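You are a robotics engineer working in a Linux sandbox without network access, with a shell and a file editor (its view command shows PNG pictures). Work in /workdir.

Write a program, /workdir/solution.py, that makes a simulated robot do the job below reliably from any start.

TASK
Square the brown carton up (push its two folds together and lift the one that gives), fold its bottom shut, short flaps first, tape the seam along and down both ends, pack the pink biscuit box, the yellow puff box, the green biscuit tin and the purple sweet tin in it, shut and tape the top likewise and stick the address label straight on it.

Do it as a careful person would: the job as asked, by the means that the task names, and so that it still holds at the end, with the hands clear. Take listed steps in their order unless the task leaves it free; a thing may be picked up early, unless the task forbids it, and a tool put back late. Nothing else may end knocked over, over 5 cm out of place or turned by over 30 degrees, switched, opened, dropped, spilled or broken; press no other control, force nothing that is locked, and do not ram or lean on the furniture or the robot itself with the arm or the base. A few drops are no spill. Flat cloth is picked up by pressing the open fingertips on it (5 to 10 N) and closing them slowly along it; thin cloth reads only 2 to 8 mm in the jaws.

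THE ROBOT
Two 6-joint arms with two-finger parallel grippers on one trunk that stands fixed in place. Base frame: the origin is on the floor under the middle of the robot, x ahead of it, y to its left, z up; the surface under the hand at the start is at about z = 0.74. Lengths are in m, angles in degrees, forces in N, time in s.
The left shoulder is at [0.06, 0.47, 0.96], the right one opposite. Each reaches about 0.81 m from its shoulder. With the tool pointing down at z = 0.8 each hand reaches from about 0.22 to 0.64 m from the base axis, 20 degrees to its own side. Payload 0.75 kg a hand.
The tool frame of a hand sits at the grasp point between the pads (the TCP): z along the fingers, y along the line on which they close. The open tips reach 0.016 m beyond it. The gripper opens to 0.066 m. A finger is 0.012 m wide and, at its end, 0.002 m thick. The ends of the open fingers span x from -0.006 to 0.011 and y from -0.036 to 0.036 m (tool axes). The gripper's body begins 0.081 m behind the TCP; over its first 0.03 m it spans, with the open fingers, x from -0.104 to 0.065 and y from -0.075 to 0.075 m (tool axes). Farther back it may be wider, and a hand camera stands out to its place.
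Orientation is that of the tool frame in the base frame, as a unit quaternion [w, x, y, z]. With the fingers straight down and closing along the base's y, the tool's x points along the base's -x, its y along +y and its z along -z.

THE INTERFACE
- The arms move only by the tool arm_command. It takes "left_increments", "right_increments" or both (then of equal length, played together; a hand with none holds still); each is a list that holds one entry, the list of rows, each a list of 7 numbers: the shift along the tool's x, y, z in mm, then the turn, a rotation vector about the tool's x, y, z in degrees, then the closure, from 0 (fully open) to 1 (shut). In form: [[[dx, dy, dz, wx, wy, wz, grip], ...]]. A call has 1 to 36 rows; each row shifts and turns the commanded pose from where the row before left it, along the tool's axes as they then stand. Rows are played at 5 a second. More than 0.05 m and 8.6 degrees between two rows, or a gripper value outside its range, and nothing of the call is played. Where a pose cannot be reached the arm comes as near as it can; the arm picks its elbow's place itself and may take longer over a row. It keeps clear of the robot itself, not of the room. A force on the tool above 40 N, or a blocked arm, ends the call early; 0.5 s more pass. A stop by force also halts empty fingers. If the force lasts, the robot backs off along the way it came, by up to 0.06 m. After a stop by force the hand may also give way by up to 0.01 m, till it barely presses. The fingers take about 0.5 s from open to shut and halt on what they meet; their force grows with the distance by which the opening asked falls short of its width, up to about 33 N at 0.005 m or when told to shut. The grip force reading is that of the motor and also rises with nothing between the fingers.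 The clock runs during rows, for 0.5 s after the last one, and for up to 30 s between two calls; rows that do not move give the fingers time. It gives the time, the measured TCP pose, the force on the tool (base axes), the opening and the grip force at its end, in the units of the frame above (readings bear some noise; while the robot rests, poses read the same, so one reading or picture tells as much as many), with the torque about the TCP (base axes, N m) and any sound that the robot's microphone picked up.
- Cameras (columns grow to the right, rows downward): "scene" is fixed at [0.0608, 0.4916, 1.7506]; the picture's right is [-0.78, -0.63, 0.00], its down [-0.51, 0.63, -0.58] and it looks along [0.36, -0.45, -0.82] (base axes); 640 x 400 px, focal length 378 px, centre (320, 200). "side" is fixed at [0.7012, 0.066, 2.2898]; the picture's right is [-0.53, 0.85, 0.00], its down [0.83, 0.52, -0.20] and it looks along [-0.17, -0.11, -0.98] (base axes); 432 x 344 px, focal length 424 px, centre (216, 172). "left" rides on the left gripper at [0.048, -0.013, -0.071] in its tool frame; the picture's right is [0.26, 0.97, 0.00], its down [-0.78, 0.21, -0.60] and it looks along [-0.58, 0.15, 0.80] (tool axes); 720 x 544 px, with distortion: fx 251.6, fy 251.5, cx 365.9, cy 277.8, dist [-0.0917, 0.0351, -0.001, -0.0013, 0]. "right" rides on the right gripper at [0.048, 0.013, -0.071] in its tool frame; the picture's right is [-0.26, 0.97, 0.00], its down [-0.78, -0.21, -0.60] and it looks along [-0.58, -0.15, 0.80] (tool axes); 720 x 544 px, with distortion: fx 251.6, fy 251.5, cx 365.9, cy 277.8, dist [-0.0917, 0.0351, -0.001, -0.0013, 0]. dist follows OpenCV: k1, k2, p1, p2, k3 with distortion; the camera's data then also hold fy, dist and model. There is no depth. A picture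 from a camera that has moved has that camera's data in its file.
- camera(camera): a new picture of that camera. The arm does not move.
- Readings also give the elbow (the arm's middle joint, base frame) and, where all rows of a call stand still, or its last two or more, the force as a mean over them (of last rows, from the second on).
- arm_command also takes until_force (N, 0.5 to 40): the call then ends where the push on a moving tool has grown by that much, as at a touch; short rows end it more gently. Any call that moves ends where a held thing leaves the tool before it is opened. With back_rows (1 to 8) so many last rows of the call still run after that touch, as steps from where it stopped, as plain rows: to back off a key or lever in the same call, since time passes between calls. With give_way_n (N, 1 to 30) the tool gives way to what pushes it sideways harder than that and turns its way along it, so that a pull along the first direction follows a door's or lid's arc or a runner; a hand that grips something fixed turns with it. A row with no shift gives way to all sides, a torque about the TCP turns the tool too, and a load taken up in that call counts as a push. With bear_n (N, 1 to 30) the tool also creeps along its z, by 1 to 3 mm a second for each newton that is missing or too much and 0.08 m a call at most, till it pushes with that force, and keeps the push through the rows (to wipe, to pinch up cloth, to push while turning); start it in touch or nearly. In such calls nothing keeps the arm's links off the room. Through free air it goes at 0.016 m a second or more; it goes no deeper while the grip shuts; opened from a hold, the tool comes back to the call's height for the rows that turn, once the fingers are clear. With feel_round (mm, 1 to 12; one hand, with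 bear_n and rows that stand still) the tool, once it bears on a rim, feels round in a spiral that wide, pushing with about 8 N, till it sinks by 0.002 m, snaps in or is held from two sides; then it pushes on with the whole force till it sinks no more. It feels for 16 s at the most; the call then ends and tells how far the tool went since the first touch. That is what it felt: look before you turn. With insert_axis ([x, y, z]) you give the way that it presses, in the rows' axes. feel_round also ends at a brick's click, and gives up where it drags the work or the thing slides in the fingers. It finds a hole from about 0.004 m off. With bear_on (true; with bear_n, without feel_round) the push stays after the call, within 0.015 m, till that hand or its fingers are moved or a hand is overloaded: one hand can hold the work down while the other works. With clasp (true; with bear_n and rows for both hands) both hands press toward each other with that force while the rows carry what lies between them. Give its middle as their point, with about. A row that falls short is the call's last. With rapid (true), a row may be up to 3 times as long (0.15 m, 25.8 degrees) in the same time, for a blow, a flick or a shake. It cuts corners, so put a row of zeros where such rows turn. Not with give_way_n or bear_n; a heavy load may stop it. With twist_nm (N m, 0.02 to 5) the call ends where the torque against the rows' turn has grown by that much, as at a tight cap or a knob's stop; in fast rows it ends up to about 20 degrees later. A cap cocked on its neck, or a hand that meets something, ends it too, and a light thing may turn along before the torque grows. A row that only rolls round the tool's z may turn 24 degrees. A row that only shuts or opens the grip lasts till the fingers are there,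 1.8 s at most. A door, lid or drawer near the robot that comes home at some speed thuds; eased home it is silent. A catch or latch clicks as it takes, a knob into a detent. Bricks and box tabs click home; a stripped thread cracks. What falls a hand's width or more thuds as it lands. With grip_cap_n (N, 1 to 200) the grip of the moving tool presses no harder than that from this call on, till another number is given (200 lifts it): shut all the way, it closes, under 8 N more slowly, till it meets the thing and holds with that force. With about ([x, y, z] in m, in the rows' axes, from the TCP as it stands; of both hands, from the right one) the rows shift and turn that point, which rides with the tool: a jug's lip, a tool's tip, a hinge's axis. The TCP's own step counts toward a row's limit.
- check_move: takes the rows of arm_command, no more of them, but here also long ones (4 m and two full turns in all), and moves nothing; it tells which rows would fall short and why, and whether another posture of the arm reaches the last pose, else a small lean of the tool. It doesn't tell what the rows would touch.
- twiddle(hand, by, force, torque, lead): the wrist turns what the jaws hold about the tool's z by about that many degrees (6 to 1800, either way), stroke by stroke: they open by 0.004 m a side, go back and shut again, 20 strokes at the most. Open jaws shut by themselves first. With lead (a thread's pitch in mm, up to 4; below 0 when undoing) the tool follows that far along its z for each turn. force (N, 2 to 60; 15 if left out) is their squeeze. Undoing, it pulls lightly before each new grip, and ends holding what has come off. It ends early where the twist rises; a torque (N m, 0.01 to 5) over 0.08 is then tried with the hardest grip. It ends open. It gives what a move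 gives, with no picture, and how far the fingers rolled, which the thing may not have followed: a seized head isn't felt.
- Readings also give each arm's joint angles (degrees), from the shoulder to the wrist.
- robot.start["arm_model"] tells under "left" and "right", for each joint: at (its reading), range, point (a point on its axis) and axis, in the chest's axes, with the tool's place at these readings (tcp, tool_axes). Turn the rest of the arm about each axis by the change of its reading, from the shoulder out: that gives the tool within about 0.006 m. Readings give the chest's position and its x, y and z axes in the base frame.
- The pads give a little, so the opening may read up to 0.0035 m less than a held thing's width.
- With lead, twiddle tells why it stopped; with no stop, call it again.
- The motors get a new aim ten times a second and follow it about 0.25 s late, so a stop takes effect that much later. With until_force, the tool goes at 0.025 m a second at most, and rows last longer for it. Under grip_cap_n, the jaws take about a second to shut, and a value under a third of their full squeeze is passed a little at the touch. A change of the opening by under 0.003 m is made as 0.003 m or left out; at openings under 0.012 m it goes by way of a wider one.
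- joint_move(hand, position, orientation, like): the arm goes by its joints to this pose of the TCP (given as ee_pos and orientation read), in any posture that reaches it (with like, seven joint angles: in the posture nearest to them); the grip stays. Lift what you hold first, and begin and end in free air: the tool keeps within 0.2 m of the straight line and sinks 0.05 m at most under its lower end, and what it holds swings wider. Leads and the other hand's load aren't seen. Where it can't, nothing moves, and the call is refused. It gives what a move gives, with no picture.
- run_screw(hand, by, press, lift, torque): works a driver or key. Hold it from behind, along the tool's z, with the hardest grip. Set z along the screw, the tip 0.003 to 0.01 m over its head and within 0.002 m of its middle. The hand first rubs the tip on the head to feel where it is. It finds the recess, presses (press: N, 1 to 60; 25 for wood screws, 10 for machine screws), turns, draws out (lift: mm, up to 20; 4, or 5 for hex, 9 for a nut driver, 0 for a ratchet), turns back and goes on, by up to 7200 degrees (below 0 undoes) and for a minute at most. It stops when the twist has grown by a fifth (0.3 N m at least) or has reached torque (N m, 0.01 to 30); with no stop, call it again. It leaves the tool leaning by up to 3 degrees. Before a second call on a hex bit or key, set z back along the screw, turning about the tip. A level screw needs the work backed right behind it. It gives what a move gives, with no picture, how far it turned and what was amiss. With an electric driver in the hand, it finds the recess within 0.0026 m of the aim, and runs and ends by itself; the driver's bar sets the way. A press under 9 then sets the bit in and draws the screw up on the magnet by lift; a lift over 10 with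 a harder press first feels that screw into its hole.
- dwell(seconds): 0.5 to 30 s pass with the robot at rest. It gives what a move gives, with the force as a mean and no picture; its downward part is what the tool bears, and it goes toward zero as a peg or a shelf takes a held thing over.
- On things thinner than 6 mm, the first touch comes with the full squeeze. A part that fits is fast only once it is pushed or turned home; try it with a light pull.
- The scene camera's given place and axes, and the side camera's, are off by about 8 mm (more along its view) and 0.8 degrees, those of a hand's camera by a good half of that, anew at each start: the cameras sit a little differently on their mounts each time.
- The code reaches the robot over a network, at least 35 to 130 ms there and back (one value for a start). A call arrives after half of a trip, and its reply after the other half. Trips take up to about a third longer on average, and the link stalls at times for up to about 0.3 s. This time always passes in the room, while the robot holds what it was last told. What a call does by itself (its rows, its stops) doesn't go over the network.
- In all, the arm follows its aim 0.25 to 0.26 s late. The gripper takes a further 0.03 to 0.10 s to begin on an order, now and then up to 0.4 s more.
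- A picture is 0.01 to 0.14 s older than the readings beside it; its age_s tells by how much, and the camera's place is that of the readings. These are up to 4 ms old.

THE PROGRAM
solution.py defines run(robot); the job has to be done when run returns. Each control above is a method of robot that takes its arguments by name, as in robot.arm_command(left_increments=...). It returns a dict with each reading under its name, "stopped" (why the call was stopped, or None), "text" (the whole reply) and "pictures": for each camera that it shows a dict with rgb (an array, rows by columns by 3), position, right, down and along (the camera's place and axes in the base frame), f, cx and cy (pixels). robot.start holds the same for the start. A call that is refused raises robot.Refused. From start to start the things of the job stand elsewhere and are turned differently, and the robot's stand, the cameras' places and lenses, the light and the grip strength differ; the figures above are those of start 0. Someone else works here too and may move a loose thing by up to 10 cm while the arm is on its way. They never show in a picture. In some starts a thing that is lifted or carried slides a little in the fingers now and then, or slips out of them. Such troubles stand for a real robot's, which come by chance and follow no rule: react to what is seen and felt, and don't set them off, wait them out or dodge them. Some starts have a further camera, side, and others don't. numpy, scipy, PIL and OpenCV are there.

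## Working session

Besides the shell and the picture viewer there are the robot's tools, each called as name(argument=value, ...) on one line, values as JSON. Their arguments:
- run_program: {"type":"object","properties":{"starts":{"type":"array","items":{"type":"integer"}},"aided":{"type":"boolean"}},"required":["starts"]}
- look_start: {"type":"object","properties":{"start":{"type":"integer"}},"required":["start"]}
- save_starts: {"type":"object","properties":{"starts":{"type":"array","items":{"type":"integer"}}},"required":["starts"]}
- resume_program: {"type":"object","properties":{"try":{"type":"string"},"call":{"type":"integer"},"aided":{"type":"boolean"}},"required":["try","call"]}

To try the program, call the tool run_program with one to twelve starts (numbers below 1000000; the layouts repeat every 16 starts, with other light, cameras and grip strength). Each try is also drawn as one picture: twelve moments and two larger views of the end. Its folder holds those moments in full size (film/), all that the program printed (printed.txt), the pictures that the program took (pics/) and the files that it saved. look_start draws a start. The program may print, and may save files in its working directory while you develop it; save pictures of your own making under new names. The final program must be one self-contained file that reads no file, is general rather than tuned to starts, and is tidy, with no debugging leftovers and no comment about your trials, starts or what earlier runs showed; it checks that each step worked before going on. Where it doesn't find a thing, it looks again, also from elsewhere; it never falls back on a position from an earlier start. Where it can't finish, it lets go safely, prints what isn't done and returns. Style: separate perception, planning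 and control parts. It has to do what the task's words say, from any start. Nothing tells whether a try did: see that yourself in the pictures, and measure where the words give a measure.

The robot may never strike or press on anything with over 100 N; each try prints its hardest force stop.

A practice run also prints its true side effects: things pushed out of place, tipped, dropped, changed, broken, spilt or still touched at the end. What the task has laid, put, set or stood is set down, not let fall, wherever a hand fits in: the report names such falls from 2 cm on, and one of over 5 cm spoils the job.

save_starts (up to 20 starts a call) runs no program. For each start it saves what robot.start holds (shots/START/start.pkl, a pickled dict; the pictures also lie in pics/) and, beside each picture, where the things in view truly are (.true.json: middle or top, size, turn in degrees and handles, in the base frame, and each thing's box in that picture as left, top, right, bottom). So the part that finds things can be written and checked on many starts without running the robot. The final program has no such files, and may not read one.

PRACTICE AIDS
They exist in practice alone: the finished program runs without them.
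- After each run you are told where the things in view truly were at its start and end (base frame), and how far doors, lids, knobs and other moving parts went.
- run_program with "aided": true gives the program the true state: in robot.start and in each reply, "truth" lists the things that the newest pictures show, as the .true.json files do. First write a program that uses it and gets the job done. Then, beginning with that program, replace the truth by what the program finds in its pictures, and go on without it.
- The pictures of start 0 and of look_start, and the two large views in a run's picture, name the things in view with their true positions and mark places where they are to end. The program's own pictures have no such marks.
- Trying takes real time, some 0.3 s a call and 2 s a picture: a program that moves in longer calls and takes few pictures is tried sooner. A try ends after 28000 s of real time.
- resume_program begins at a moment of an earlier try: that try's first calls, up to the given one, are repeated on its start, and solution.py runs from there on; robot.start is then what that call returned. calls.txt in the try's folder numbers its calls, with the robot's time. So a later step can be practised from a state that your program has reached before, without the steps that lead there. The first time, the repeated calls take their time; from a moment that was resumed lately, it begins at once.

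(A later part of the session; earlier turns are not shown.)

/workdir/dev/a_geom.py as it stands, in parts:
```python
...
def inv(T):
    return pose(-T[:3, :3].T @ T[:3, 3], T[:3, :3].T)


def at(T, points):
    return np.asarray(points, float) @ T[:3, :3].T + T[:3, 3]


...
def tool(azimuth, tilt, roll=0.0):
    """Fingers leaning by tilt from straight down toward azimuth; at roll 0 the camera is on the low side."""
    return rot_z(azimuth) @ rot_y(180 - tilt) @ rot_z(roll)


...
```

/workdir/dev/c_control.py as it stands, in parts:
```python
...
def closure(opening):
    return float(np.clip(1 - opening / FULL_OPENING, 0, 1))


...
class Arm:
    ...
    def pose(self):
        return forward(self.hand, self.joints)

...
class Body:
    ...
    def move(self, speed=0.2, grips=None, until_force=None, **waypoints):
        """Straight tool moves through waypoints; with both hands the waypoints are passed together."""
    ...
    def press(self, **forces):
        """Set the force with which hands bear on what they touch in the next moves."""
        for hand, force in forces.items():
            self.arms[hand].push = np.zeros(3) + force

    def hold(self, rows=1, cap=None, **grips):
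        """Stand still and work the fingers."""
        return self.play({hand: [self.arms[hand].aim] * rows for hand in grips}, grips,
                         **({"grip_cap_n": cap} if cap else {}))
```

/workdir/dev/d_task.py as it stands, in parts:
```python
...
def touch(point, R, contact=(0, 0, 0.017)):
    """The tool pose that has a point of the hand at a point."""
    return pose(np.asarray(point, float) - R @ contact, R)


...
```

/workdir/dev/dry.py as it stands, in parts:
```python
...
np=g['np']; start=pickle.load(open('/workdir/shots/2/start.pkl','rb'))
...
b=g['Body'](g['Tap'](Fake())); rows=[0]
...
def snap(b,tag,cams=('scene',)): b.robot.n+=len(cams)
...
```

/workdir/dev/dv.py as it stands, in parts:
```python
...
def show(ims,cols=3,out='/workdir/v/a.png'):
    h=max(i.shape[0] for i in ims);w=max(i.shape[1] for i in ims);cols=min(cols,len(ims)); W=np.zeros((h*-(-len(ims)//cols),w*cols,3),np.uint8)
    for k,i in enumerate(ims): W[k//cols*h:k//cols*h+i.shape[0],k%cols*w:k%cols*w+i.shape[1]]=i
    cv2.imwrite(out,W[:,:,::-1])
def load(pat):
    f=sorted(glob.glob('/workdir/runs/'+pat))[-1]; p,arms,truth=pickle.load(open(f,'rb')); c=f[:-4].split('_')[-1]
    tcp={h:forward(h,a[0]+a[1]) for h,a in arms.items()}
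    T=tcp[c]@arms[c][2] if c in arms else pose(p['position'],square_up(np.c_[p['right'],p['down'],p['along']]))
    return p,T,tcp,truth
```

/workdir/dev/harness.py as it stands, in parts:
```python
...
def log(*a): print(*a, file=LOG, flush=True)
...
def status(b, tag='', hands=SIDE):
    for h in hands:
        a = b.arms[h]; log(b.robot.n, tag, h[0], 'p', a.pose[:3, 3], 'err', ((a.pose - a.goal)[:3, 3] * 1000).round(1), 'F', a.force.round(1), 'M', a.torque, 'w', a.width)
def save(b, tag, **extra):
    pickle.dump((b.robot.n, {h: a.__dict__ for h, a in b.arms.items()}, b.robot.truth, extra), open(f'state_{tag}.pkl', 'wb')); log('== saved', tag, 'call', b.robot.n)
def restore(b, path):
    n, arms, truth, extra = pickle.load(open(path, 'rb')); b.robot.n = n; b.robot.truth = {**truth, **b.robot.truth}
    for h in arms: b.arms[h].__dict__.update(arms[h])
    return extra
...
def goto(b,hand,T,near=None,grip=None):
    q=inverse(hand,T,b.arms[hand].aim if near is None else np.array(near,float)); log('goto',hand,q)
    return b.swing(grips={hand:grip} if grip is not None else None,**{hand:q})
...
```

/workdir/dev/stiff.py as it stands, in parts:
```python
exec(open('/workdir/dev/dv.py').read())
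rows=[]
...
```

```bash
cd /workdir/dev; cat dv.py cal0.py cal1.py cal2.py cal3.py; cat dry.py; cat last
```

```text
import pickle,glob,sys
exec(open('/workdir/dev/a_geom.py').read())
for f in sorted(glob.glob('/workdir/dev/b_*.py')): exec(open(f).read())
exec(open('/workdir/dev/c_control.py').read())
for f in sorted(glob.glob('/workdir/dev/d_*.py')): exec(open(f).read())
np.set_printoptions(precision=3,suppress=True,linewidth=200)
def proj(p,T,X):
    c=(np.asarray(X)-T[:3,3])@T[:3,:3]; x=c[...,0]/c[...,2]; y=c[...,1]/c[...,2]
    if 'dist' in p:
        k1,k2,p1,p2,k3=p['dist']; r=x*x+y*y; f=1+k1*r+k2*r*r
        x,y=x*f+2*p1*x*y+p2*(r+2*x*x), y*f+p1*(r+2*y*y)+2*p2*x*y
    u=np.stack([p['f']*x+p['cx'],p.get('fy',p['f'])*y+p['cy']],-1); u[c[...,2]<0.005]=-1e4; return u
def ortho_view(p,T,o,ex,ey,ra,rb,res,grid=0.01,gamma=0.55):
    a=np.arange(ra[0],ra[1],res); b=np.arange(rb[1],rb[0],-res)
    P=np.asarray(o)+a[None,:,None]*np.asarray(ex)+b[:,None,None]*np.asarray(ey); u=proj(p,T,P).astype(np.float32)
    im=cv2.remap(p['rgb'],u[...,0],u[...,1],cv2.INTER_CUBIC); im=(255*(im/255.)**gamma).astype(np.uint8); ov=im.copy()
    for g in np.arange(np.ceil(ra[0]/grid)*grid,ra[1],grid):
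        x=int(round((g-ra[0])/res)); cv2.line(ov,(x,0),(x,len(b)),(255,0,0),1); cv2.putText(im,f'{g*1000:.0f}',(x+1,10),0,0.33,(255,255,0),1)
    for g in np.arange(np.ceil(rb[0]/grid)*grid,rb[1],grid):
        y=int(round((rb[1]-g)/res)); cv2.line(ov,(0,y),(len(a),y),(255,0,0),1); cv2.putText(im,f'{g*1000:.0f}',(1,y-1),0,0.33,(255,255,0),1)
    return cv2.addWeighted(im,0.7,ov,0.3,0)
def show(ims,cols=3,out='/workdir/v/a.png'):
    h=max(i.shape[0] for i in ims);w=max(i.shape[1] for i in ims);cols=min(cols,len(ims)); W=np.zeros((h*-(-len(ims)//cols),w*cols,3),np.uint8)
    for k,i in enumerate(ims): W[k//cols*h:k//cols*h+i.shape[0],k%cols*w:k%cols*w+i.shape[1]]=i
    cv2.imwrite(out,W[:,:,::-1])
def load(pat):
    f=sorted(glob.glob('/workdir/runs/'+pat))[-1]; p,arms,truth=pickle.load(open(f,'rb')); c=f[:-4].split('_')[-1]
    tcp={h:forward(h,a[0]+a[1]) for h,a in arms.items()}
    T=tcp[c]@arms[c][2] if c in arms else pose(p['position'],square_up(np.c_[p['right'],p['down'],p['along']]))
    return p,T,tcp,truth
from base0 import *
from scipy.optimize import least_squares
from scipy.ndimage import map_coordinates
np.set_printoptions(precision=2,suppress=True,linewidth=200)
def camT(p): return pose(p['position'],np.column_stack([p['right'],p['down'],p['along']]))
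def ortho(T):
    u,_,v=np.linalg.svd(T[:3,:3]); return pose(T[:3,3],u@v)
def proj(p,T,X):
    c=(X-T[:3,3])@T[:3,:3]; x=c[:,0]/c[:,2]; y=c[:,1]/c[:,2]
    if 'dist' in p:
        k1,k2,p1,p2,k3=p['dist']; r=x*x+y*y; f=1+k1*r+k2*r*r
        x,y=x*f+2*p1*x*y+p2*(r+2*x*x), y*f+p1*(r+2*y*y)+2*p2*x*y
    return np.column_stack([p['f']*x+p['cx'],p.get('fy',p['f'])*y+p['cy']])
def dT(v): return pose(v[:3],Rot.from_rotvec(v[3:]).as_matrix())
if __name__=='__main__':
    L=pickle.load(open('../runs/004_start2/log.pkl','rb'))
    ims=[]
    for h,B,r,r2 in L[::8]:
        p=r2['pictures'][h]; T=ortho(camT(p)); im=p['rgb'].copy()
        X=np.array([[.327,-.215,.752],[.573,-.215,.752],[.573,.005,.752],[.569,.005,.751],[.569,.155,.746],[.331,.155,.746],[.331,.005,.751],[.327,.005,.752]])
        for a,b in zip(X,np.roll(X,1,0)):
            u=proj(p,T,np.linspace(a,b,20)); cv2.polylines(im,[np.int32(u*16)],False,(255,0,0),1,cv2.LINE_AA,4)
        ims.append(im)
        M=pose(r[h+'_ee_pos'],quat_R(r[h+'_orientation'])); print(h,(np.linalg.inv(M)@T)[:3].round(4).tolist())
    cv2.imwrite('../v/a.png',np.vstack([np.hstack(ims[i:i+2]) for i in (0,2,4)])[:,:,::-1])
from cal0 import *
import sys
def feat(rgb):
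    f=cv2.GaussianBlur(rgb.astype(np.float32),(0,0),0.8); s=f.sum(2)
    return (f[...,0]-f[...,1])/(s+20), s/3
def model(c,cam,F=0.1235):
    # outline samples: point, tangent, outward normal
    x0,y0=c[0],c[1]; E=[]
    def add(a,b,n,zs):
        a=np.array(a);b=np.array(b);n=np.array(n,float); k=int(np.linalg.norm(b-a)/0.004)
        for t in np.linspace(0.04,0.96,k):
            p=a+(b-a)*t; p=np.array([x0+p[0],y0+p[1],0]); 
            z=zs[1]
            E.append((p+[0,0,z],np.r_[unit(b-a),0],np.r_[n,0]))
    for s in(1,-1):
        add((s*F,-0.257),(s*F,-0.043),(s,0),(0.7405,0.7528))
        if s*(cam[0]-x0)<0.0: add((s*(F-0.004),-0.037),(s*(F-0.004),0.107),(s,0),(0.7405,0.75)) if 0 else None
    return E
def edges(c):
    x0,y0=c[0],c[1]; E=[]
    def add(a,b,n,kind,grp):
        a=np.array(a)+[x0,y0,0];b=np.array(b)+[x0,y0,0]; k=int(np.linalg.norm(b-a)/0.004)
        for t in np.linspace(0.04,0.96,k): E.append((a+(b-a)*t,unit(b-a),np.array(n,float),kind,grp))
    for s in(1,-1):
        add((s*.1235,-.257,.7528),(s*.1235,-.043,.7528),(s,0,0),0,0)
        add((s*.1195,-.037,.7510),(s*.1195,.107,.7460),(s,0,0),0,1)
        add((s*.049,-.257,.7528),(s*.049,-.043,.7528),(s,0,0),1,2)
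        add((s*.045,-.037,.7510),(s*.045,.107,.7460),(s,0,0),1,3)
        add((s*.05,-.26,.7528),(s*.12,-.26,.7528),(0,-1,0),0,4)
        add((s*.05,.11,.7460),(s*.12,.11,.7460),(0,1,0),0,5)
        add((s*.05,-.04,.7520),(s*.12,-.04,.7520),(0,1,0),1,6)
    add((-.045,-.26,.7528),(.045,-.26,.7528),(0,-1,0),0,7)
    add((-.045,.11,.7460),(.045,.11,.7460),(0,1,0),0,8)
    return [np.array(a) for a in zip(*E)]
def match(p,T,E,ch,g,R,kinds):
    P,Tn,N,K,G=E
    u=proj(p,T,P); t=proj(p,T,P+Tn*1e-3)-u; t/=np.linalg.norm(t,axis=1)[:,None]; n=np.c_[t[:,1],-t[:,0]]
    n*=np.sign(((proj(p,T,P+N*1e-3)-u)*n).sum(1))[:,None]
    s=np.arange(-R-4,R+4.01,0.5); S=u[:,None]+s[None,:,None]*n[:,None]
    def samp(a): return np.mean([map_coordinates(a,[S[...,1]+k*t[:,1:],S[...,0]+k*t[:,:1]],order=1,cval=np.nan) for k in(-2,-1,0,1,2)],0)
    C=samp(ch);Gy=samp(g); lg=np.log(Gy+10)
    d=(C[:,6:-10]-C[:,10:-6])*4+(lg[:,6:-10]-lg[:,10:-6])*(1.0 if R<10 else 0)
    d=np.where((C[:,2:-14]>0.04)&(Gy[:,2:-14]>50),d,0)
    rid=(np.minimum(lg[:,:-16],lg[:,16:])-lg[:,8:-8])*6*((C[:,:-16]>0.04)&(C[:,16:]>0.04))
    sc=np.nan_to_num(np.where(K[:,None]==0,d,rid)); i=sc.argmax(1); ar=np.arange(len(i))
    ok=(sc[ar,i]>0.25)&(i>0)&(i<sc.shape[1]-1)&np.isin(K,kinds)&(((P-T[:3,3])@T[:3,2])>0.05)
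    ok&=~((K==0)&(np.nanmin(np.nan_to_num(Gy[:,-8:]),1)<25))
    j=np.clip(i,1,sc.shape[1]-2); a,b,cc=sc[ar,j-1],sc[ar,j],sc[ar,j+1]; off=s[8:-8][j]+0.25*(a-cc)/(a-2*b+cc-1e-9)
    return ok,u+off[:,None]*n,n
def fit(p,T0,c):
    ch,g=feat(p['rgb']); E=edges(c); v=np.zeros(6)
    for R in (45,30,18,10,6,4,3):
        T=T0@dT(v); ok,m,n=match(p,T,E,ch,g,R,[0] if R>8 else [0,1])
        f=lambda v:np.r_[((proj(p,T0@dT(v),E[0][ok])-m[ok])*n[ok]).sum(1),v[:3]/0.02*max(1,R/2),v[3:]/0.1]
        r=least_squares(f,v,loss='cauchy',f_scale=max(0.7,R/5)); v=r.x
    cov=np.linalg.inv(r.jac.T@r.jac)
    return T0@dT(v),ok,m,n,r.fun[:-6],np.sqrt(np.diag(cov))
if __name__=='__main__':
    out={}
    for st,c in[(2,(.45,.045)),(10,(.4497,.045)),(3,(.458,.082)),(12,(.4227,-.004))]:
        L=pickle.load(open(f'../runs/004_start{st}/log.pkl','rb')); out[st]=[]
        for h,B,r,r2 in L:
            p=r2['pictures'][h]; T0=ortho(camT(p)); T,ok,m,n,res,sd=fit(p,T0,c)
            out[st].append(dict(h=h,cmd=B,q=q6(r[h+'_joint angles']),T0=T0,T=T,ok=ok,m=m,n=n,sd=sd,c=c,res=res,p={k:v for k,v in p.items() if k!='rgb'},M=pose(r[h+'_ee_pos'],quat_R(r[h+'_orientation']))))
            if st==2: print(h,ok.sum(),np.median(abs(res)).round(2),(T[:3,3]-T0[:3,3])*1000,np.degrees(Rot.from_matrix(T[:3,:3]@T0[:3,:3].T).as_rotvec()),sd[:3].max().round(4))
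    pickle.dump(out,open('cal.pkl','wb'))
from cal1 import *
D=pickle.load(open('cal.pkl','rb'))
def mount(h):
    s=SIDES[h]; return ortho(pose([0.048,-0.0133*s,-0.0707],[[0.256*s,-0.776,-0.5763],[0.9666,0.2063*s,0.152*s],[0.001*s,-0.596,0.803]]))
def torques(h,q):
    (p0,p1,p2,p3),(R1,R2,R3,R4,R5,R6)=fk(h,q,True); s=SIDES[h]
    m=[(0.8,(p0+p1)/2+R2@[0,0,.05],1),(0.7,(p1+p2)/2,2),(0.75,p2+R6@[-0.01,0,0.09],5)]
    ax=[-s*R1[:,2],R2[:,1],R3[:,1],-s*R4[:,2],R5[:,1],-s*R6[:,2]]; pt=[p0,p0,p1,p2,p2,p2]
    return np.array([sum(np.cross(c-pt[j],[0,0,-9.81*mm])@ax[j] for mm,c,k in m if k>=j) for j in range(6)])
def pred(h,d,x):
    q=d['qq']; t=d['tau']
    qq=q+x['off']+x['k']*t+x['b']*np.tanh(t/0.05)+x['dir']*d['sg']+x['gain']*np.radians(q)
    p0=np.array([0.06,0.47*SIDES[h],0.96])
    B=pose(p0,np.eye(3))@dT(np.r_[x['base'][:3]/1000,np.radians(x['base'][3:])])@pose(-p0,np.eye(3))
    return B@fk(h,qq)@mount(h)@dT(np.r_[x['cam'][:3]/1000,np.radians(x['cam'][3:])])
names=['off','k','b','dir','gain','base','cam']
def run(st,h,use,show=False):
    ds=[d for d in D[st] if d['h']==h]; prev=None
    for d in ds:
        d['qq']=ik(h,d['T0']@np.linalg.inv(mount(h)),d['q']); d['tau']=torques(h,d['qq'])
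        d['sg']=np.sign(d['qq']-prev) if prev is not None else np.zeros(6); prev=d['qq']
    ds=[d for d in ds if d['sd'][:3].max()<0.003 and d['ok'].sum()>200]
    def un(v):
        x={n:np.zeros(6) for n in names}
        for i,n in enumerate(use): x[n]=v[6*i:6*i+6]
        return x
    pri=dict(off=[5]*6,k=[1,1,1,5,5,1],b=[2]*6,dir=[1]*6,gain=[2]*6,base=[5,5,5,1,1,1],cam=[5,5,5,1,1,1])
    def f(v):
        x=un(v); r=[]
        for d in ds:
            E=np.linalg.inv(d['T'])@pred(h,d,x); e=Rot.from_matrix(E[:3,:3]).as_rotvec()
            r+=list((E[:3,:3]@[0,0,.3]+E[:3,3]-[0,0,.3])*1000/1.5)+list(np.degrees(e)/0.4)
        return np.r_[r,v/np.concatenate([pri[n] for n in use])]
    r=least_squares(f,np.zeros(6*len(use)),loss='soft_l1'); R=r.fun[:6*len(ds)].reshape(-1,6)*[1.5,1.5,1.5,.4,.4,.4]
    print(st,h,use,'med',np.median(abs(R),0),'max',abs(R).max(0))
    if show:
        for n in use: print('   ',n,un(r.x)[n])
if __name__=='__main__':
  for st in D:
    for h in SIDES:
        run(st,h,['off','cam'],0); run(st,h,['off','cam','k'],1); run(st,h,['off','cam','k','b','dir','gain','base'],st==2)
from cal2 import *
import warnings; warnings.simplefilter('ignore')
import cal1
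def feat2(rgb):
    ch,g=feat(rgb); v=ch[:220][g[:220]>60]; lo,hi=np.percentile(v,[10,90]); return ch,g,lo,hi
if __name__=='__main__':
  for st,c in[(2,(.45,.045)),(10,(.4497,.045)),(3,(.458,.082)),(12,(.4227,-.004))]:
    L=pickle.load(open(f'../runs/004_start{st}/log.pkl','rb')); E=edges(c)
    for h in SIDES:
        ds=[]
        for hh,B,r,r2 in L:
            if hh!=h: continue
            p=r2['pictures'][h]; T0=ortho(camT(p)); ch,g,lo,hi=feat2(p['rgb']); qq=ik(h,T0@np.linalg.inv(mount(h)),q6(r[h+'_joint angles']))
            ds.append(dict(p=p,ch=ch,g=g,lo=lo,hi=hi,qq=qq,tau=torques(h,qq),sg=np.zeros(6)))
        lo=np.median([d['lo'] for d in ds]);hi=np.median([d['hi'] for d in ds])
        for d in ds: d['ch']=(d['ch']-lo)/(hi-lo)*0.25-0.11
        use=['off','cam','k','b']; v=np.zeros(24+9+1)
        pri=np.r_[[4]*6,5,5,5,.6,.6,.6,[1,1,1,3,3,1],[1]*6,[2]*9,1]
        def un(v):
            x={n:np.zeros(6) for n in names}
            for i,n in enumerate(use): x[n]=v[6*i:6*i+6]
            return x
        def P(v): return E[0]+E[2]*v[24:33][E[4]][:,None]/1000
        def pp(d,v): return dict(d['p'],f=d['p']['f']*(1+v[33]/100),fy=d['p']['fy']*(1+v[33]/100))
        for R in (45,30,18,10,6,4):
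            for d in ds: d['m']=match(pp(d,v),pred(h,d,un(v)),[P(v)]+E[1:],d['ch'],d['g'],R,[0] if R>8 else [0,1])
            def f(v):
                x=un(v);r=[]
                for d in ds:
                    ok,m,n=d['m']; r.append(((proj(pp(d,v),pred(h,d,x),P(v)[ok])-m[ok])*n[ok]).sum(1)/max(1,R/4))
                return np.r_[np.concatenate(r),3*v/pri*np.r_[np.ones(12),np.ones(22)*(1 if R<8 else 30)]]
            r=least_squares(f,v,loss='soft_l1',max_nfev=8); v=r.x
        print(st,h,'lo,hi',round(lo,3),round(hi,3),'n',len(r.fun),'med px',np.percentile(abs(r.fun),[50,90]),'f',v[33].round(2),'dims',v[24:33])
        print('   ',*[f'{n} {un(v)[n]}' for n in use])
"""kinematic dry run of ../solution.py's experiment: flags unreachable poses and joint jumps"""
import os,sys,pickle
os.makedirs('/workdir/runs/dry',exist_ok=True); os.chdir('/workdir/runs/dry')
g={'__name__':'sol'}; exec(compile(open('/workdir/solution.py').read(),'solution.py','exec'),g)
np=g['np']; start=pickle.load(open('/workdir/shots/2/start.pkl','rb'))
class Fake:
    Refused=Exception
    def __init__(s): s.start=start
b=g['Body'](g['Tap'](Fake())); rows=[0]
def send(steps,options):
    for h,part in steps.items():
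        a=b.arms[h]; q=np.array([a.aim]+[p[0] for p in part]); j=np.abs(np.diff(q,axis=0)).max(); room=min(g['room_in_joints'](x) for x in q)
        if j>25 or room<4: print('call',b.robot.n+1,h,'jump',j.round(),'room',round(room,1),q[0].round(),q[-1].round())
        a.aim,a.lean,a.command,a.grip=part[-1]; a.read=a.aim-a.offsets
    rows[0]+=len(part)+2.5; b.robot.n+=1; return None,len(part)
def place(h,T):
    a=b.arms[h]; a.aim=g['inverse'](h,T,a.joints); a.command=a.command_for(a.aim,0); a.read=a.aim-a.offsets; a.synced=True; b.robot.n+=1
b.send=send; b.place=place
def snap(b,tag,cams=('scene',)): b.robot.n+=len(cams)
g['snap']=snap; g['save']=lambda *a,**k:None; g['gs']=lambda *a,**k:None
g['experiment'](b); print('dry ok, calls',b.robot.n,'seconds',rows[0]*0.2)
#!/bin/bash
cd /workdir/runs; d=$(ls -d [0-9]*/|sort|tail -1); cd $d; echo $d; cat log.txt; [ $# -gt 0 ] && python3 /workdir/dev/mont.py $(for p in $1; do ls $p; done) -g 0.75 -r ${@:2}
```

```bash
cd /workdir/dev; cat > e13.py <<'EOF'
def lab(b,tag,cams=('scene','right')):
    snap(b,tag,cams); status(b,tag); t=b.robot.truth['address label']; log('   ',at(inv(b.S),t['centre']),{k:v for k,v in t.items() if k not in('name','box')})
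def pinch(along,up,p,across=0): return touch((across,along,up),tool(90,90-p,90),(0.0025,0,0.017))
def look_at(b,hand,target,azimuth,down,dist):
    m=b.arms[hand].mount; R=tool(azimuth,90-down-30); d=R@m[:3,2]
    return pose(np.asarray(target)-d*dist-R@m[:3,3],R)
def experiment(b):
    S=restore(b,'../073_start2/state_label.pkl')['S']; L,R=b.arms['left'],b.arms['right']; b.S=S; a=-0.033
    goto(b,'right',S@pinch(-0.04,0.15,28,a)); log(R.aim); lab(b,'over',('scene','right','left'))
    b.move(0.08,right=S@pinch(-0.024,0.075,28,a)); lab(b,'h75')
    b.move(0.04,right=S@pinch(-0.024,0.06,28,a)); lab(b,'h60'); save(b,'h60',S=S)
    b.move(0.04,right=S@pinch(-0.036,0.035,28,a)); lab(b,'h35')
    b.move(0.04,right=S@pinch(-0.042,0.008,28,a)); lab(b,'h8'); save(b,'h8',S=S)
    def pad(x,y,up): return S@touch((x,y,up),tool(-90,35),(0.008,0,0.017))
    goto(b,'left',pad(a,0.06,0.07),grip=closure(0.04)); b.move(0.08,left=pad(a,0.045,0.012)); b.press(left=-6*Z); b.move(0.03,left=pad(a,0.045,0.002)); lab(b,'pressed',('scene','left'))
    b.move(0.04,left=pad(a,0.0,0.002)); lab(b,'stroked',('scene','left')); save(b,'stroked',S=S)
    b.move(0.03,right=[S@pinch(-0.042,0.011,28,a)]*3,grips={'right':closure(0.012)}); b.hold(3,right=closure(0.012)); lab(b,'open',('scene','left','right'))
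    b.move(0.03,right=S@pinch(-0.09,0.016,28,a)); lab(b,'back',('scene','left','right'))
    b.move(0.1,right=S@pinch(-0.16,0.08,28,a))
    b.move(0.04,left=pad(a,-0.055,0.002)); lab(b,'stroked2',('scene','left'))
    b.press(left=0); b.move(0.1,left=pad(a,0.0,0.08))
    goto(b,'left',look_at(b,'left',at(S,(a,0,0)),-50,60,0.2)); lab(b,'end',('scene','left','right'))
EOF
./mk e13.py && python3 dry.py
```

```text
call 476 right jump 10.0 room 3.0 [ 21.  60.  51.  56.  98. -28.] [ 14.  67.  23.  59. 114. -14.]
dry ok, calls 484 seconds 27.6
```

```bash
cd /workdir/dev; sed -i 's/S@pinch(-0.16,0.08,28,a)/S@pinch(-0.13,0.08,45,a-0.05)/' e13.py; ./mk e13.py && python3 dry.py
```

```text
dry ok, calls 484 seconds 27.6
```

resume_program(try="073_start2", call=442, aided=true)

```text
start 2: the program ran to its end; ended at 631 s after 42 calls; force stops 0; side effects: none; picture: runs/074_start2/film.png
truly, at the start (base frame, m): brown carton middle [0.45, 0.045, 0.742], turned -90.0 degrees; pink biscuit box middle [0.372, 0.39, 0.766], turned -90.0 degrees; brown carton inside top [0.407, 0.045, 0.818], turned -90.0 degrees; yellow puff box middle [0.468, 0.39, 0.766], turned -90.0 degrees; green biscuit tin middle [0.372, 0.282, 0.766], turned -90.0 degrees; purple sweet tin middle [0.468, 0.282, 0.766], turned -90.0 degrees; address label middle [0.654, -0.345, 0.815], turned -90.0 degrees; order board middle [0.42, 0.345, 0.744], turned -90.0 degrees; brown carton back bottom flap middle [0.363, -0.105, 0.751], turned to 0.0 degrees (shut 90.0, open 0.0); brown carton front bottom flap middle [0.363, 0.045, 0.742], turned to 0.0 degrees (shut 90.0, open 0.0); brown carton left bottom flap middle [0.367, 0.08, 0.748], turned to 0.0 degrees (shut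 90.0, open 0.0); brown carton right bottom flap middle [0.367, -0.14, 0.744], turned to -0.0 degrees (shut 90.0, open 0.0); brown carton back wall middle [0.45, -0.105, 0.751], turned to 178.0 degrees (shut 90.0, open 0.0); brown carton left wall middle [0.45, 0.08, 0.748], turned to 2.0 degrees (shut 90.0, open 0.0); brown carton right wall middle [0.45, -0.14, 0.744], turned to 2.0 degrees (shut 90.0, open 0.0); brown carton back top flap middle [0.536, -0.105, 0.751], turned to 0.0 degrees (shut 90.0, open 0.0)
truly, at the end (base frame, m): brown carton middle [0.531, -0.031, 0.79], turned -49.0 degrees; address label middle [0.458, -0.101, 0.84], turned 39.0 degrees; brown carton back top flap middle [0.447, -0.11, 0.838], turned to 90.5 degrees (shut 90.0, open 0.0); brown carton right top flap middle [0.522, -0.14, 0.829], turned to 97.3 degrees (shut 90.0, open 0.0); brown carton left top flap middle [0.427, -0.026, 0.829], turned to 98.1 degrees (shut 90.0, open 0.0); brown carton left wall middle [0.401, 0.002, 0.79], turned to 87.7 degrees (shut 90.0, open 0.0); brown carton back wall middle [0.418, -0.135, 0.79], turned to 92.3 degrees (shut 90.0, open 0.0); brown carton right wall middle [0.547, -0.168, 0.79], turned to 87.7 degrees (shut 90.0, open 0.0); brown carton front top flap middle [0.502, -0.055, 0.838], turned to 90.5 degrees (shut 90.0, open 0.0); blue tape gun middle [0.459, -0.367, 0.769], turned 9.0 degrees; label feeder middle [0.68, -0.345, 0.777], turned -90.0 degrees; order board middle [0.42, 0.345, 0.744], turned -90.0 degrees
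truly, parts that move: brown carton back bottom flap turns from 90 (shut) to 0 (open) degrees: 0 at the start, 0 to 90 on the way, 90 at the end; brown carton front bottom flap turns from 90 (shut) to 0 (open) degrees: 0 at the start, 0 to 0 on the way, 0 at the end; brown carton left bottom flap turns from 90 (shut) to 0 (open) degrees: 0 at the start, 0 to 0 on the way, 0 at the end; brown carton right bottom flap turns from 90 (shut) to 0 (open) degrees: -0 at the start, -0 to -0 on the way, -0 at the end; brown carton back wall turns from 90 (shut) to 0 (open) degrees: 178 at the start, 92.3 to 178 on the way, 92.3 at the end; brown carton left wall turns from 90 (shut) to 0 (open) degrees: 2 at the start, 2 to 87.7 on the way, 87.7 at the end; brown carton right wall turns from 90 (shut) to 0 (open) degrees: 2 at the start, 2 to 87.7 on the way, 87.7 at the end; brown carton back top flap turns from 90 (shut) to 0 (open) degrees: 0 at the start, 0 to 90.5 on the way, 90.5 at the end
```

```bash
cd /workdir; dev/last "s*scene.png" -c 4 -s 1.4 --crop 170,60,470,360 | cut -c1-330
```

```text
074_start2/
goto right [ 25.532  45.709  51.215  59.628 101.062 -14.068]
[ 25.532  45.709  51.215  59.628 101.062 -14.068]
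446 over carton [0.484, 0.017, 0.79] yaw -49.0 tilt 90 bbf=90 btf=90 bw=92 fbf~90 ftf=90 lbf~90 ltf=98 lw=88 rbf~90 rtf=97 rw=88 
446 over l p [0.33  0.299 1.003] err [-0.1 -1.   3.3] F [ 1.4 -0.4 -0.1] M [ 0.01  0.   -0.02] w 0.066
446 over r p [ 0.442 -0.103  0.997] err [-0.5 -3.1  0. ] F [-7.8 -3.1 -0.5] M [-0.06 -0.08 -0.07] w 0.0003
    [-0.023 -0.011  0.124] {'centre': [0.418, -0.062, 0.963], 'size': [0.076, 0.114, 0.0], 'yaw': 39.0, 'tilt': 41, 'foot_top_z': [0.927, 0.998], 'at': 605.1}
449 h75 carton [0.484, 0.017, 0.79] yaw -49.0 tilt 90 bbf=90 btf=90 bw=92 fbf~90 ftf=90 lbf~90 ltf=98 lw=88 rbf~90 rtf=97 rw=88 
449 h75 l p [0.33  0.299 1.003] err [ 0.  -1.1  3.4] F [ 1.  -1.  -1.2] M [ 0.02 -0.01 -0.02] w 0.066
449 h75 r p [ 0.432 -0.089  0.924] err [ 0.7 -0.7  2.1] F [1.  0.3 2.2] M [0.02 0.08 0.07] w 0.0003
    [-0.021  0.006  0.051] {'centre': [0.408, -0.048, 0.89], 'size': [0.076, 0.114, 0.0], 'yaw': 39.0, 'tilt': 41, 'foot_top_z': [0.854, 0.925], 'at': 606.9}
452 h60 carton [0.484, 0.017, 0.79] yaw -49.0 tilt 90 bbf~90 btf=90 bw=92 fbf~90 ftf=90 lbf~90 ltf=98 lw=88 rbf~90 rtf=97 rw=88 
452 h60 l p [0.33  0.299 1.004] err [ 0.  -1.1  3.5] F [ 0.9 -0.3 -0.2] M [ 0.04 -0.01 -0.01] w 0.066
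452 h60 r p [ 0.432 -0.089  0.909] err [ 0.5 -0.8  2.1] F [1.9 0.7 1.4] M [0.01 0.07 0.05] w 0.0003
    [-0.021  0.006  0.036] {'centre': [0.408, -0.048, 0.875], 'size': [0.076, 0.114, 0.0], 'yaw': 39.0, 'tilt': 41, 'foot_top_z': [0.84, 0.91], 'at': 608.1}
== saved h60 call 452
455 h35 carton [0.484, 0.017, 0.79] yaw -49.0 tilt 90 bbf~90 btf=90 bw=92 fbf~90 ftf=90 lbf~90 ltf=98 lw=88 rbf~90 rtf=97 rw=88 
455 h35 l p [0.33  0.299 1.004] err [ 0.  -1.1  3.6] F [ 1.1 -0.7 -0.6] M [-0.03 -0.05  0.01] w 0.066
455 h35 r p [ 0.439 -0.098  0.881] err [-0.2 -1.4 -0.2] F [-6.  -3.3  1.8] M [0.02 0.09 0.06] w 0.0003
    [-0.022  0.003  0.022] {'centre': [0.41, -0.051, 0.861], 'size': [0.076, 0.114, 0.0], 'yaw': 39.0, 'tilt': 22, 'foot_top_z': [0.839, 0.883], 'at': 609.7}
458 h8 carton [0.485, 0.017, 0.79] yaw -49.0 tilt 90 bbf=90 btf=90 bw=92 fbf~90 ftf=90 lbf~90 ltf=98 lw=88 rbf~90 rtf=97 rw=88 
458 h8 l p [0.33  0.299 1.004] err [ 0.  -1.1  3.7] F [ 1.2  0.4 -0.5] M [-0.03 -0.01 -0.03] w 0.066
458 h8 r p [ 0.442 -0.101  0.857] err [-1.8  0.3  2.3] F [-8.9 -5.2  4.6] M [-0.01  0.06  0.08] w 0.0003
    [-0.022  0.001  0.01 ] {'centre': [0.411, -0.052, 0.849], 'size': [0.076, 0.114, 0.0], 'yaw': 39.0, 'tilt': 1, 'foot_top_z': [0.839, 0.858], 'at': 611.2}
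== saved h8 call 458
goto left [ 60.604  24.871  87.896 -13.08   33.577  21.335]
463 pressed carton [0.485, 0.017, 0.79] yaw -49.0 tilt 90 bbf=90 btf=90 bw=92 fbf~90 ftf=90 lbf~90 ltf=98 lw=88 rbf~90 rtf=97 rw=88 
463 pressed l p [ 0.371 -0.024  0.857] err [-0.3  0.9 -1.9] F [-0.8  2.4  8.6] M [ 0.07  0.15 -0.05] w 0.0399
463 pressed r p [ 0.442 -0.101  0.857] err [-1.3  0.3  2.1] F [-6.6 -3.2  3.6] M [0.03 0.21 0.08] w 0.0003
    [-0.022  0.001  0.01 ] {'centre': [0.411, -0.052, 0.849], 'size': [0.076, 0.114, 0.0], 'yaw': 39.0, 'tilt': 0, 'foot_top_z': [0.839, 0.858], 'at': 616.1}
466 stroked carton [0.485, 0.017, 0.79] yaw -49.0 tilt 90 bbf=90 btf=90 bw=92 fbf~90 ftf=90 lbf~90 ltf=98 lw=88 rbf~90 rtf=97 rw=88 
466 stroked l p [ 0.396 -0.057  0.857] err [-5.   0.7 -1.9] F [-5.6  8.6  7.2] M [ 0.1  -0.12  0.07] w 0.0399
466 stroked r p [ 0.452 -0.111  0.857] err [ 8.3 -9.8  2.4] F [-5.  -5.3  4.3] M [-0.14  0.39  0.22] w 0.0003
    [-0.02  -0.013  0.009] {'centre': [0.422, -0.062, 0.848], 'size': [0.076, 0.114, 0.0], 'yaw': 38.0, 'tilt': 0, 'foot_top_z': [0.839, 0.858], 'at': 618.1}
== saved stroked call 466
471 open carton [0.485, 0.017, 0.79] yaw -49.0 tilt 90 bbf=90 btf=90 bw=92 fbf~90 ftf=90 lbf~90 ltf=98 lw=88 rbf~90 rtf=97 rw=88 
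471 open l p [ 0.396 -0.058  0.857] err [-4.9  0.  -2.4] F [-4.4  6.1  5.9] M [ 0.11 -0.06  0.02] w 0.0399
471 open r p [ 0.444 -0.102  0.858] err [ 0.2 -0.6  0.8] F [ 2.3  1.6 -2.6] M [-0.01 -0.05 -0.08] w 0.0122
    [-0.02  -0.012  0.011] {'centre': [0.421, -0.061, 0.85], 'size': [0.076, 0.114, 0.0], 'yaw': 38.0, 'tilt': 0, 'foot_top_z': [0.839, 0.861], 'at': 621.0}
475 back carton [0.497, 0.007, 0.79] yaw -50.0 tilt 90 bbf=90 btf=90 bw=92 fbf~90 ftf=90 lbf~90 ltf=98 lw=88 rbf~90 rtf=97 rw=88 
475 back l p [ 0.397 -0.058  0.857] err [-4.7 -0.1 -2.5] F [-4.1  3.9  5.8] M [ 0.13 -0.06  0.05] w 0.0399
475 back r p [ 0.474 -0.139  0.863] err [-1.1 -1.8  0.7] F [-8.5 -2.4  0.8] M [ 0.04 -0.05 -0.09] w 0.0122
    [-0.02  -0.015  0.001] {'centre': [0.423, -0.063, 0.84], 'size': [0.076, 0.114, 0.0], 'yaw': 38.0, 'tilt': 0, 'foot_top_z': [0.839, 0.84], 'at': 623.6}
479 stroked2 carton [0.531, -0.032, 0.79] yaw -49.0 tilt 90 bbf=90 btf=90 bw=92 fbf~90 ftf=90 lbf~90 ltf=98 lw=88 rbf~90 rtf=97 rw=88 
479 stroked2 l p [ 0.433 -0.099  0.856] err [-4.8  0.2 -2.6] F [-6.5  9.1  5.4] M [ 0.08 -0.17  0.04] w 0.0399
479 stroked2 r p [ 0.463 -0.198  0.93 ] err [-0.7 -0.2 -0.4] F [ 7.2  3.2 -1.3] M [0.03 0.07 0.03] w 0.0122
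    [-0.02  -0.069  0.001] {'centre': [0.459, -0.103, 0.84], 'size': [0.076, 0.114, 0.0], 'yaw': 39.0, 'tilt': 0, 'foot_top_z': [0.839, 0.84], 'at': 627.7}
goto left [60.117 48.819 38.027 -0.    93.154 10.117]
484 end carton [0.531, -0.031, 0.79] yaw -49.0 tilt 90 bbf=90 btf=90 bw=92 fbf~90 ftf=90 lbf~90 ltf=98 lw=88 rbf~90 rtf=97 rw=88 
484 end l p [ 0.341 -0.02   0.929] err [-0.3 -0.4 -0.3] F [-4.8  8.8 -0.9] M [-0.05 -0.06  0.  ] w 0.0399
484 end r p [ 0.462 -0.199  0.931] err [-0.7 -0.6  0.1] F [ 6.   2.9 -1.4] M [0.03 0.03 0.01] w 0.0122
    [-0.02  -0.067  0.001] {'centre': [0.458, -0.101, 0.84], 'size': [0.076, 0.114, 0.0], 'yaw': 39.0, 'tilt': 0, 'foot_top_z': [0.839, 0.84], 'at': 631.2}
```

View /workdir/v/a.png

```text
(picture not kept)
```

```bash
cd /workdir; dev/last "s*over_right.png s*h60_right.png s*h8_right.png s*pressed_left.png s*open_left.png s*back_left.png s*back_right.png s*end_left.png s*end_right.png" -c 3 -s 0.75 >/dev/null; tail -n 3 runs/074_start2/printed.txt
```

```text
(no output)
```

View /workdir/v/a.png

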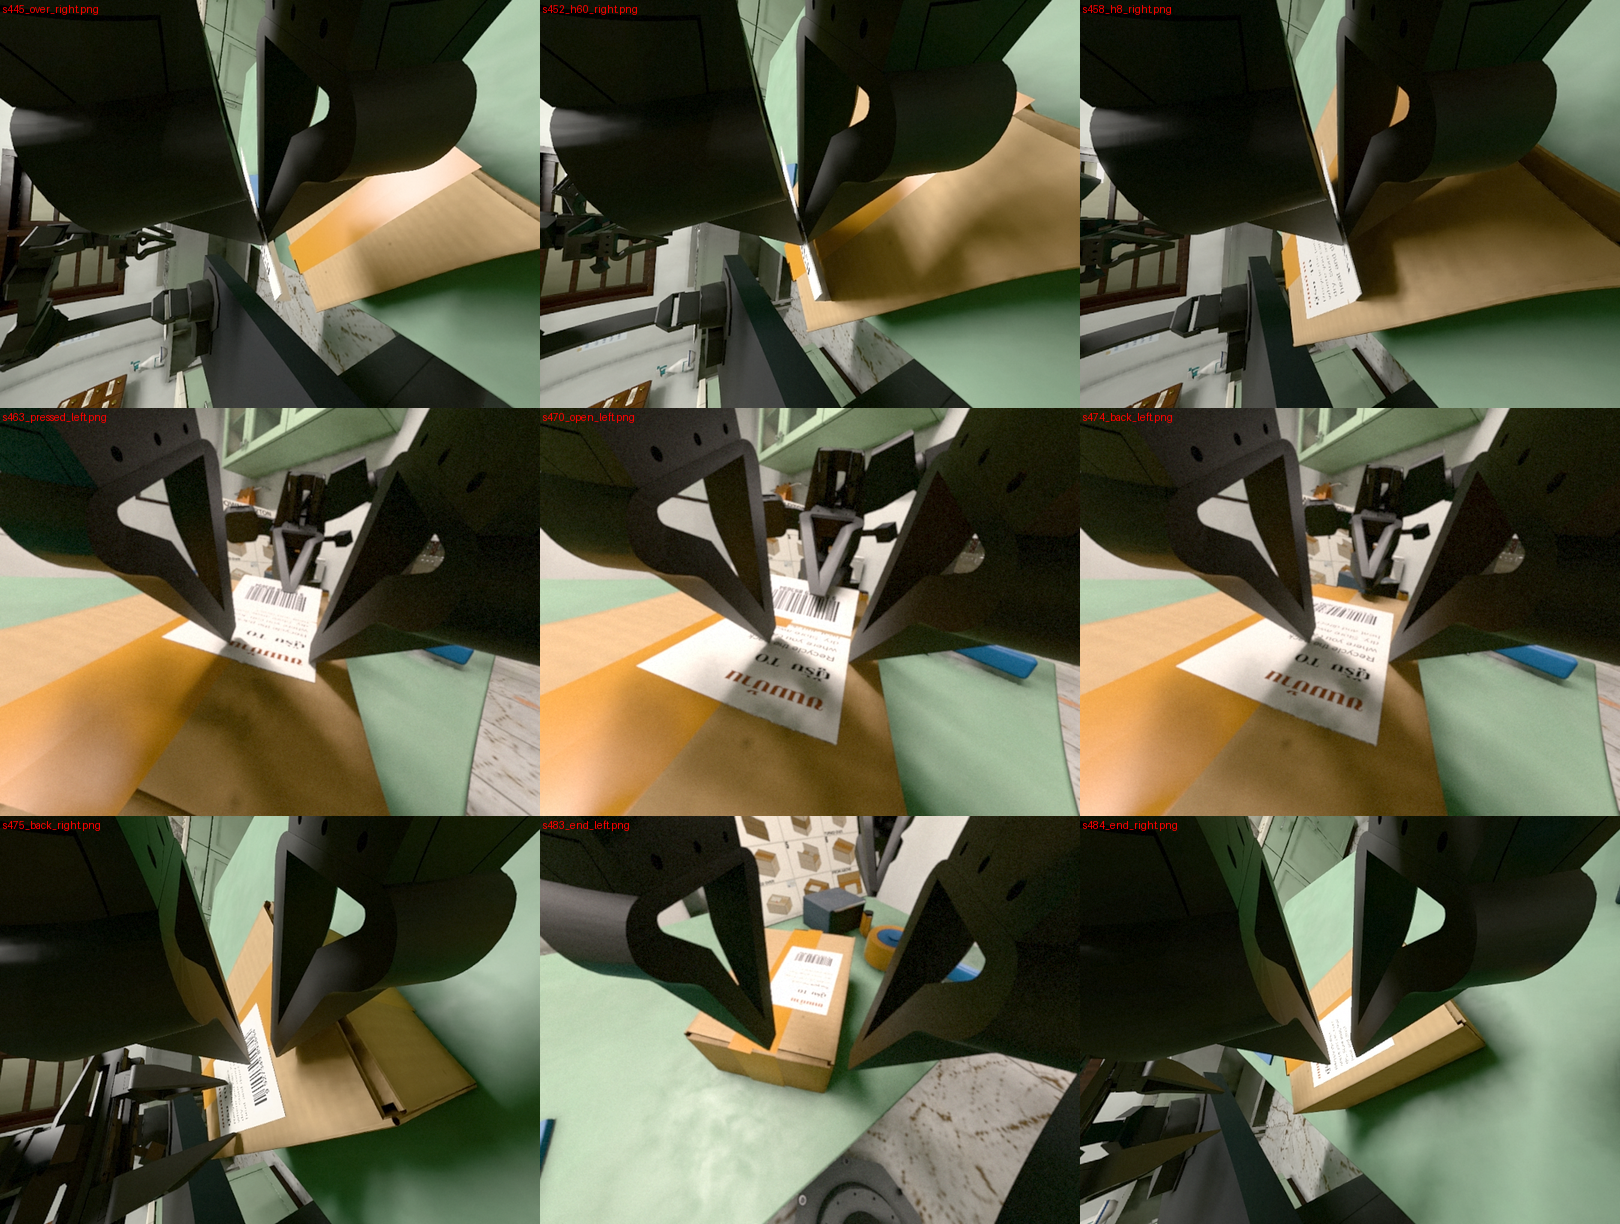

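```bash
cd /workdir; ls shots/0 shots/0/pics; cat > /tmp/m.py <<'EOF'
exec(open('/workdir/dev/dv.py').read())
ims=[]
for s in range(16):
    st=pickle.load(open(f'/workdir/shots/{s}/start.pkl','rb')); p=st['pictures']['scene']; im=p['rgb'].copy(); cv2.putText(im,str(s)+(' side' if 'side' in st['pictures'] else ''),(5,25),0,0.9,(255,0,0),2); ims.append(cv2.resize(im,None,fx=0.75,fy=0.75,interpolation=cv2.INTER_AREA))
show(ims,4)
EOF
python3 /tmp/m.py
```

```text
shots/0:
pics
start.pkl

shots/0/pics:
000_left.json
000_left.png
000_left.true.json
000_right.json
000_right.png
000_right.true.json
000_scene.json
000_scene.png
000_scene.true.json
000_side.json
000_side.png
000_side.true.json
```

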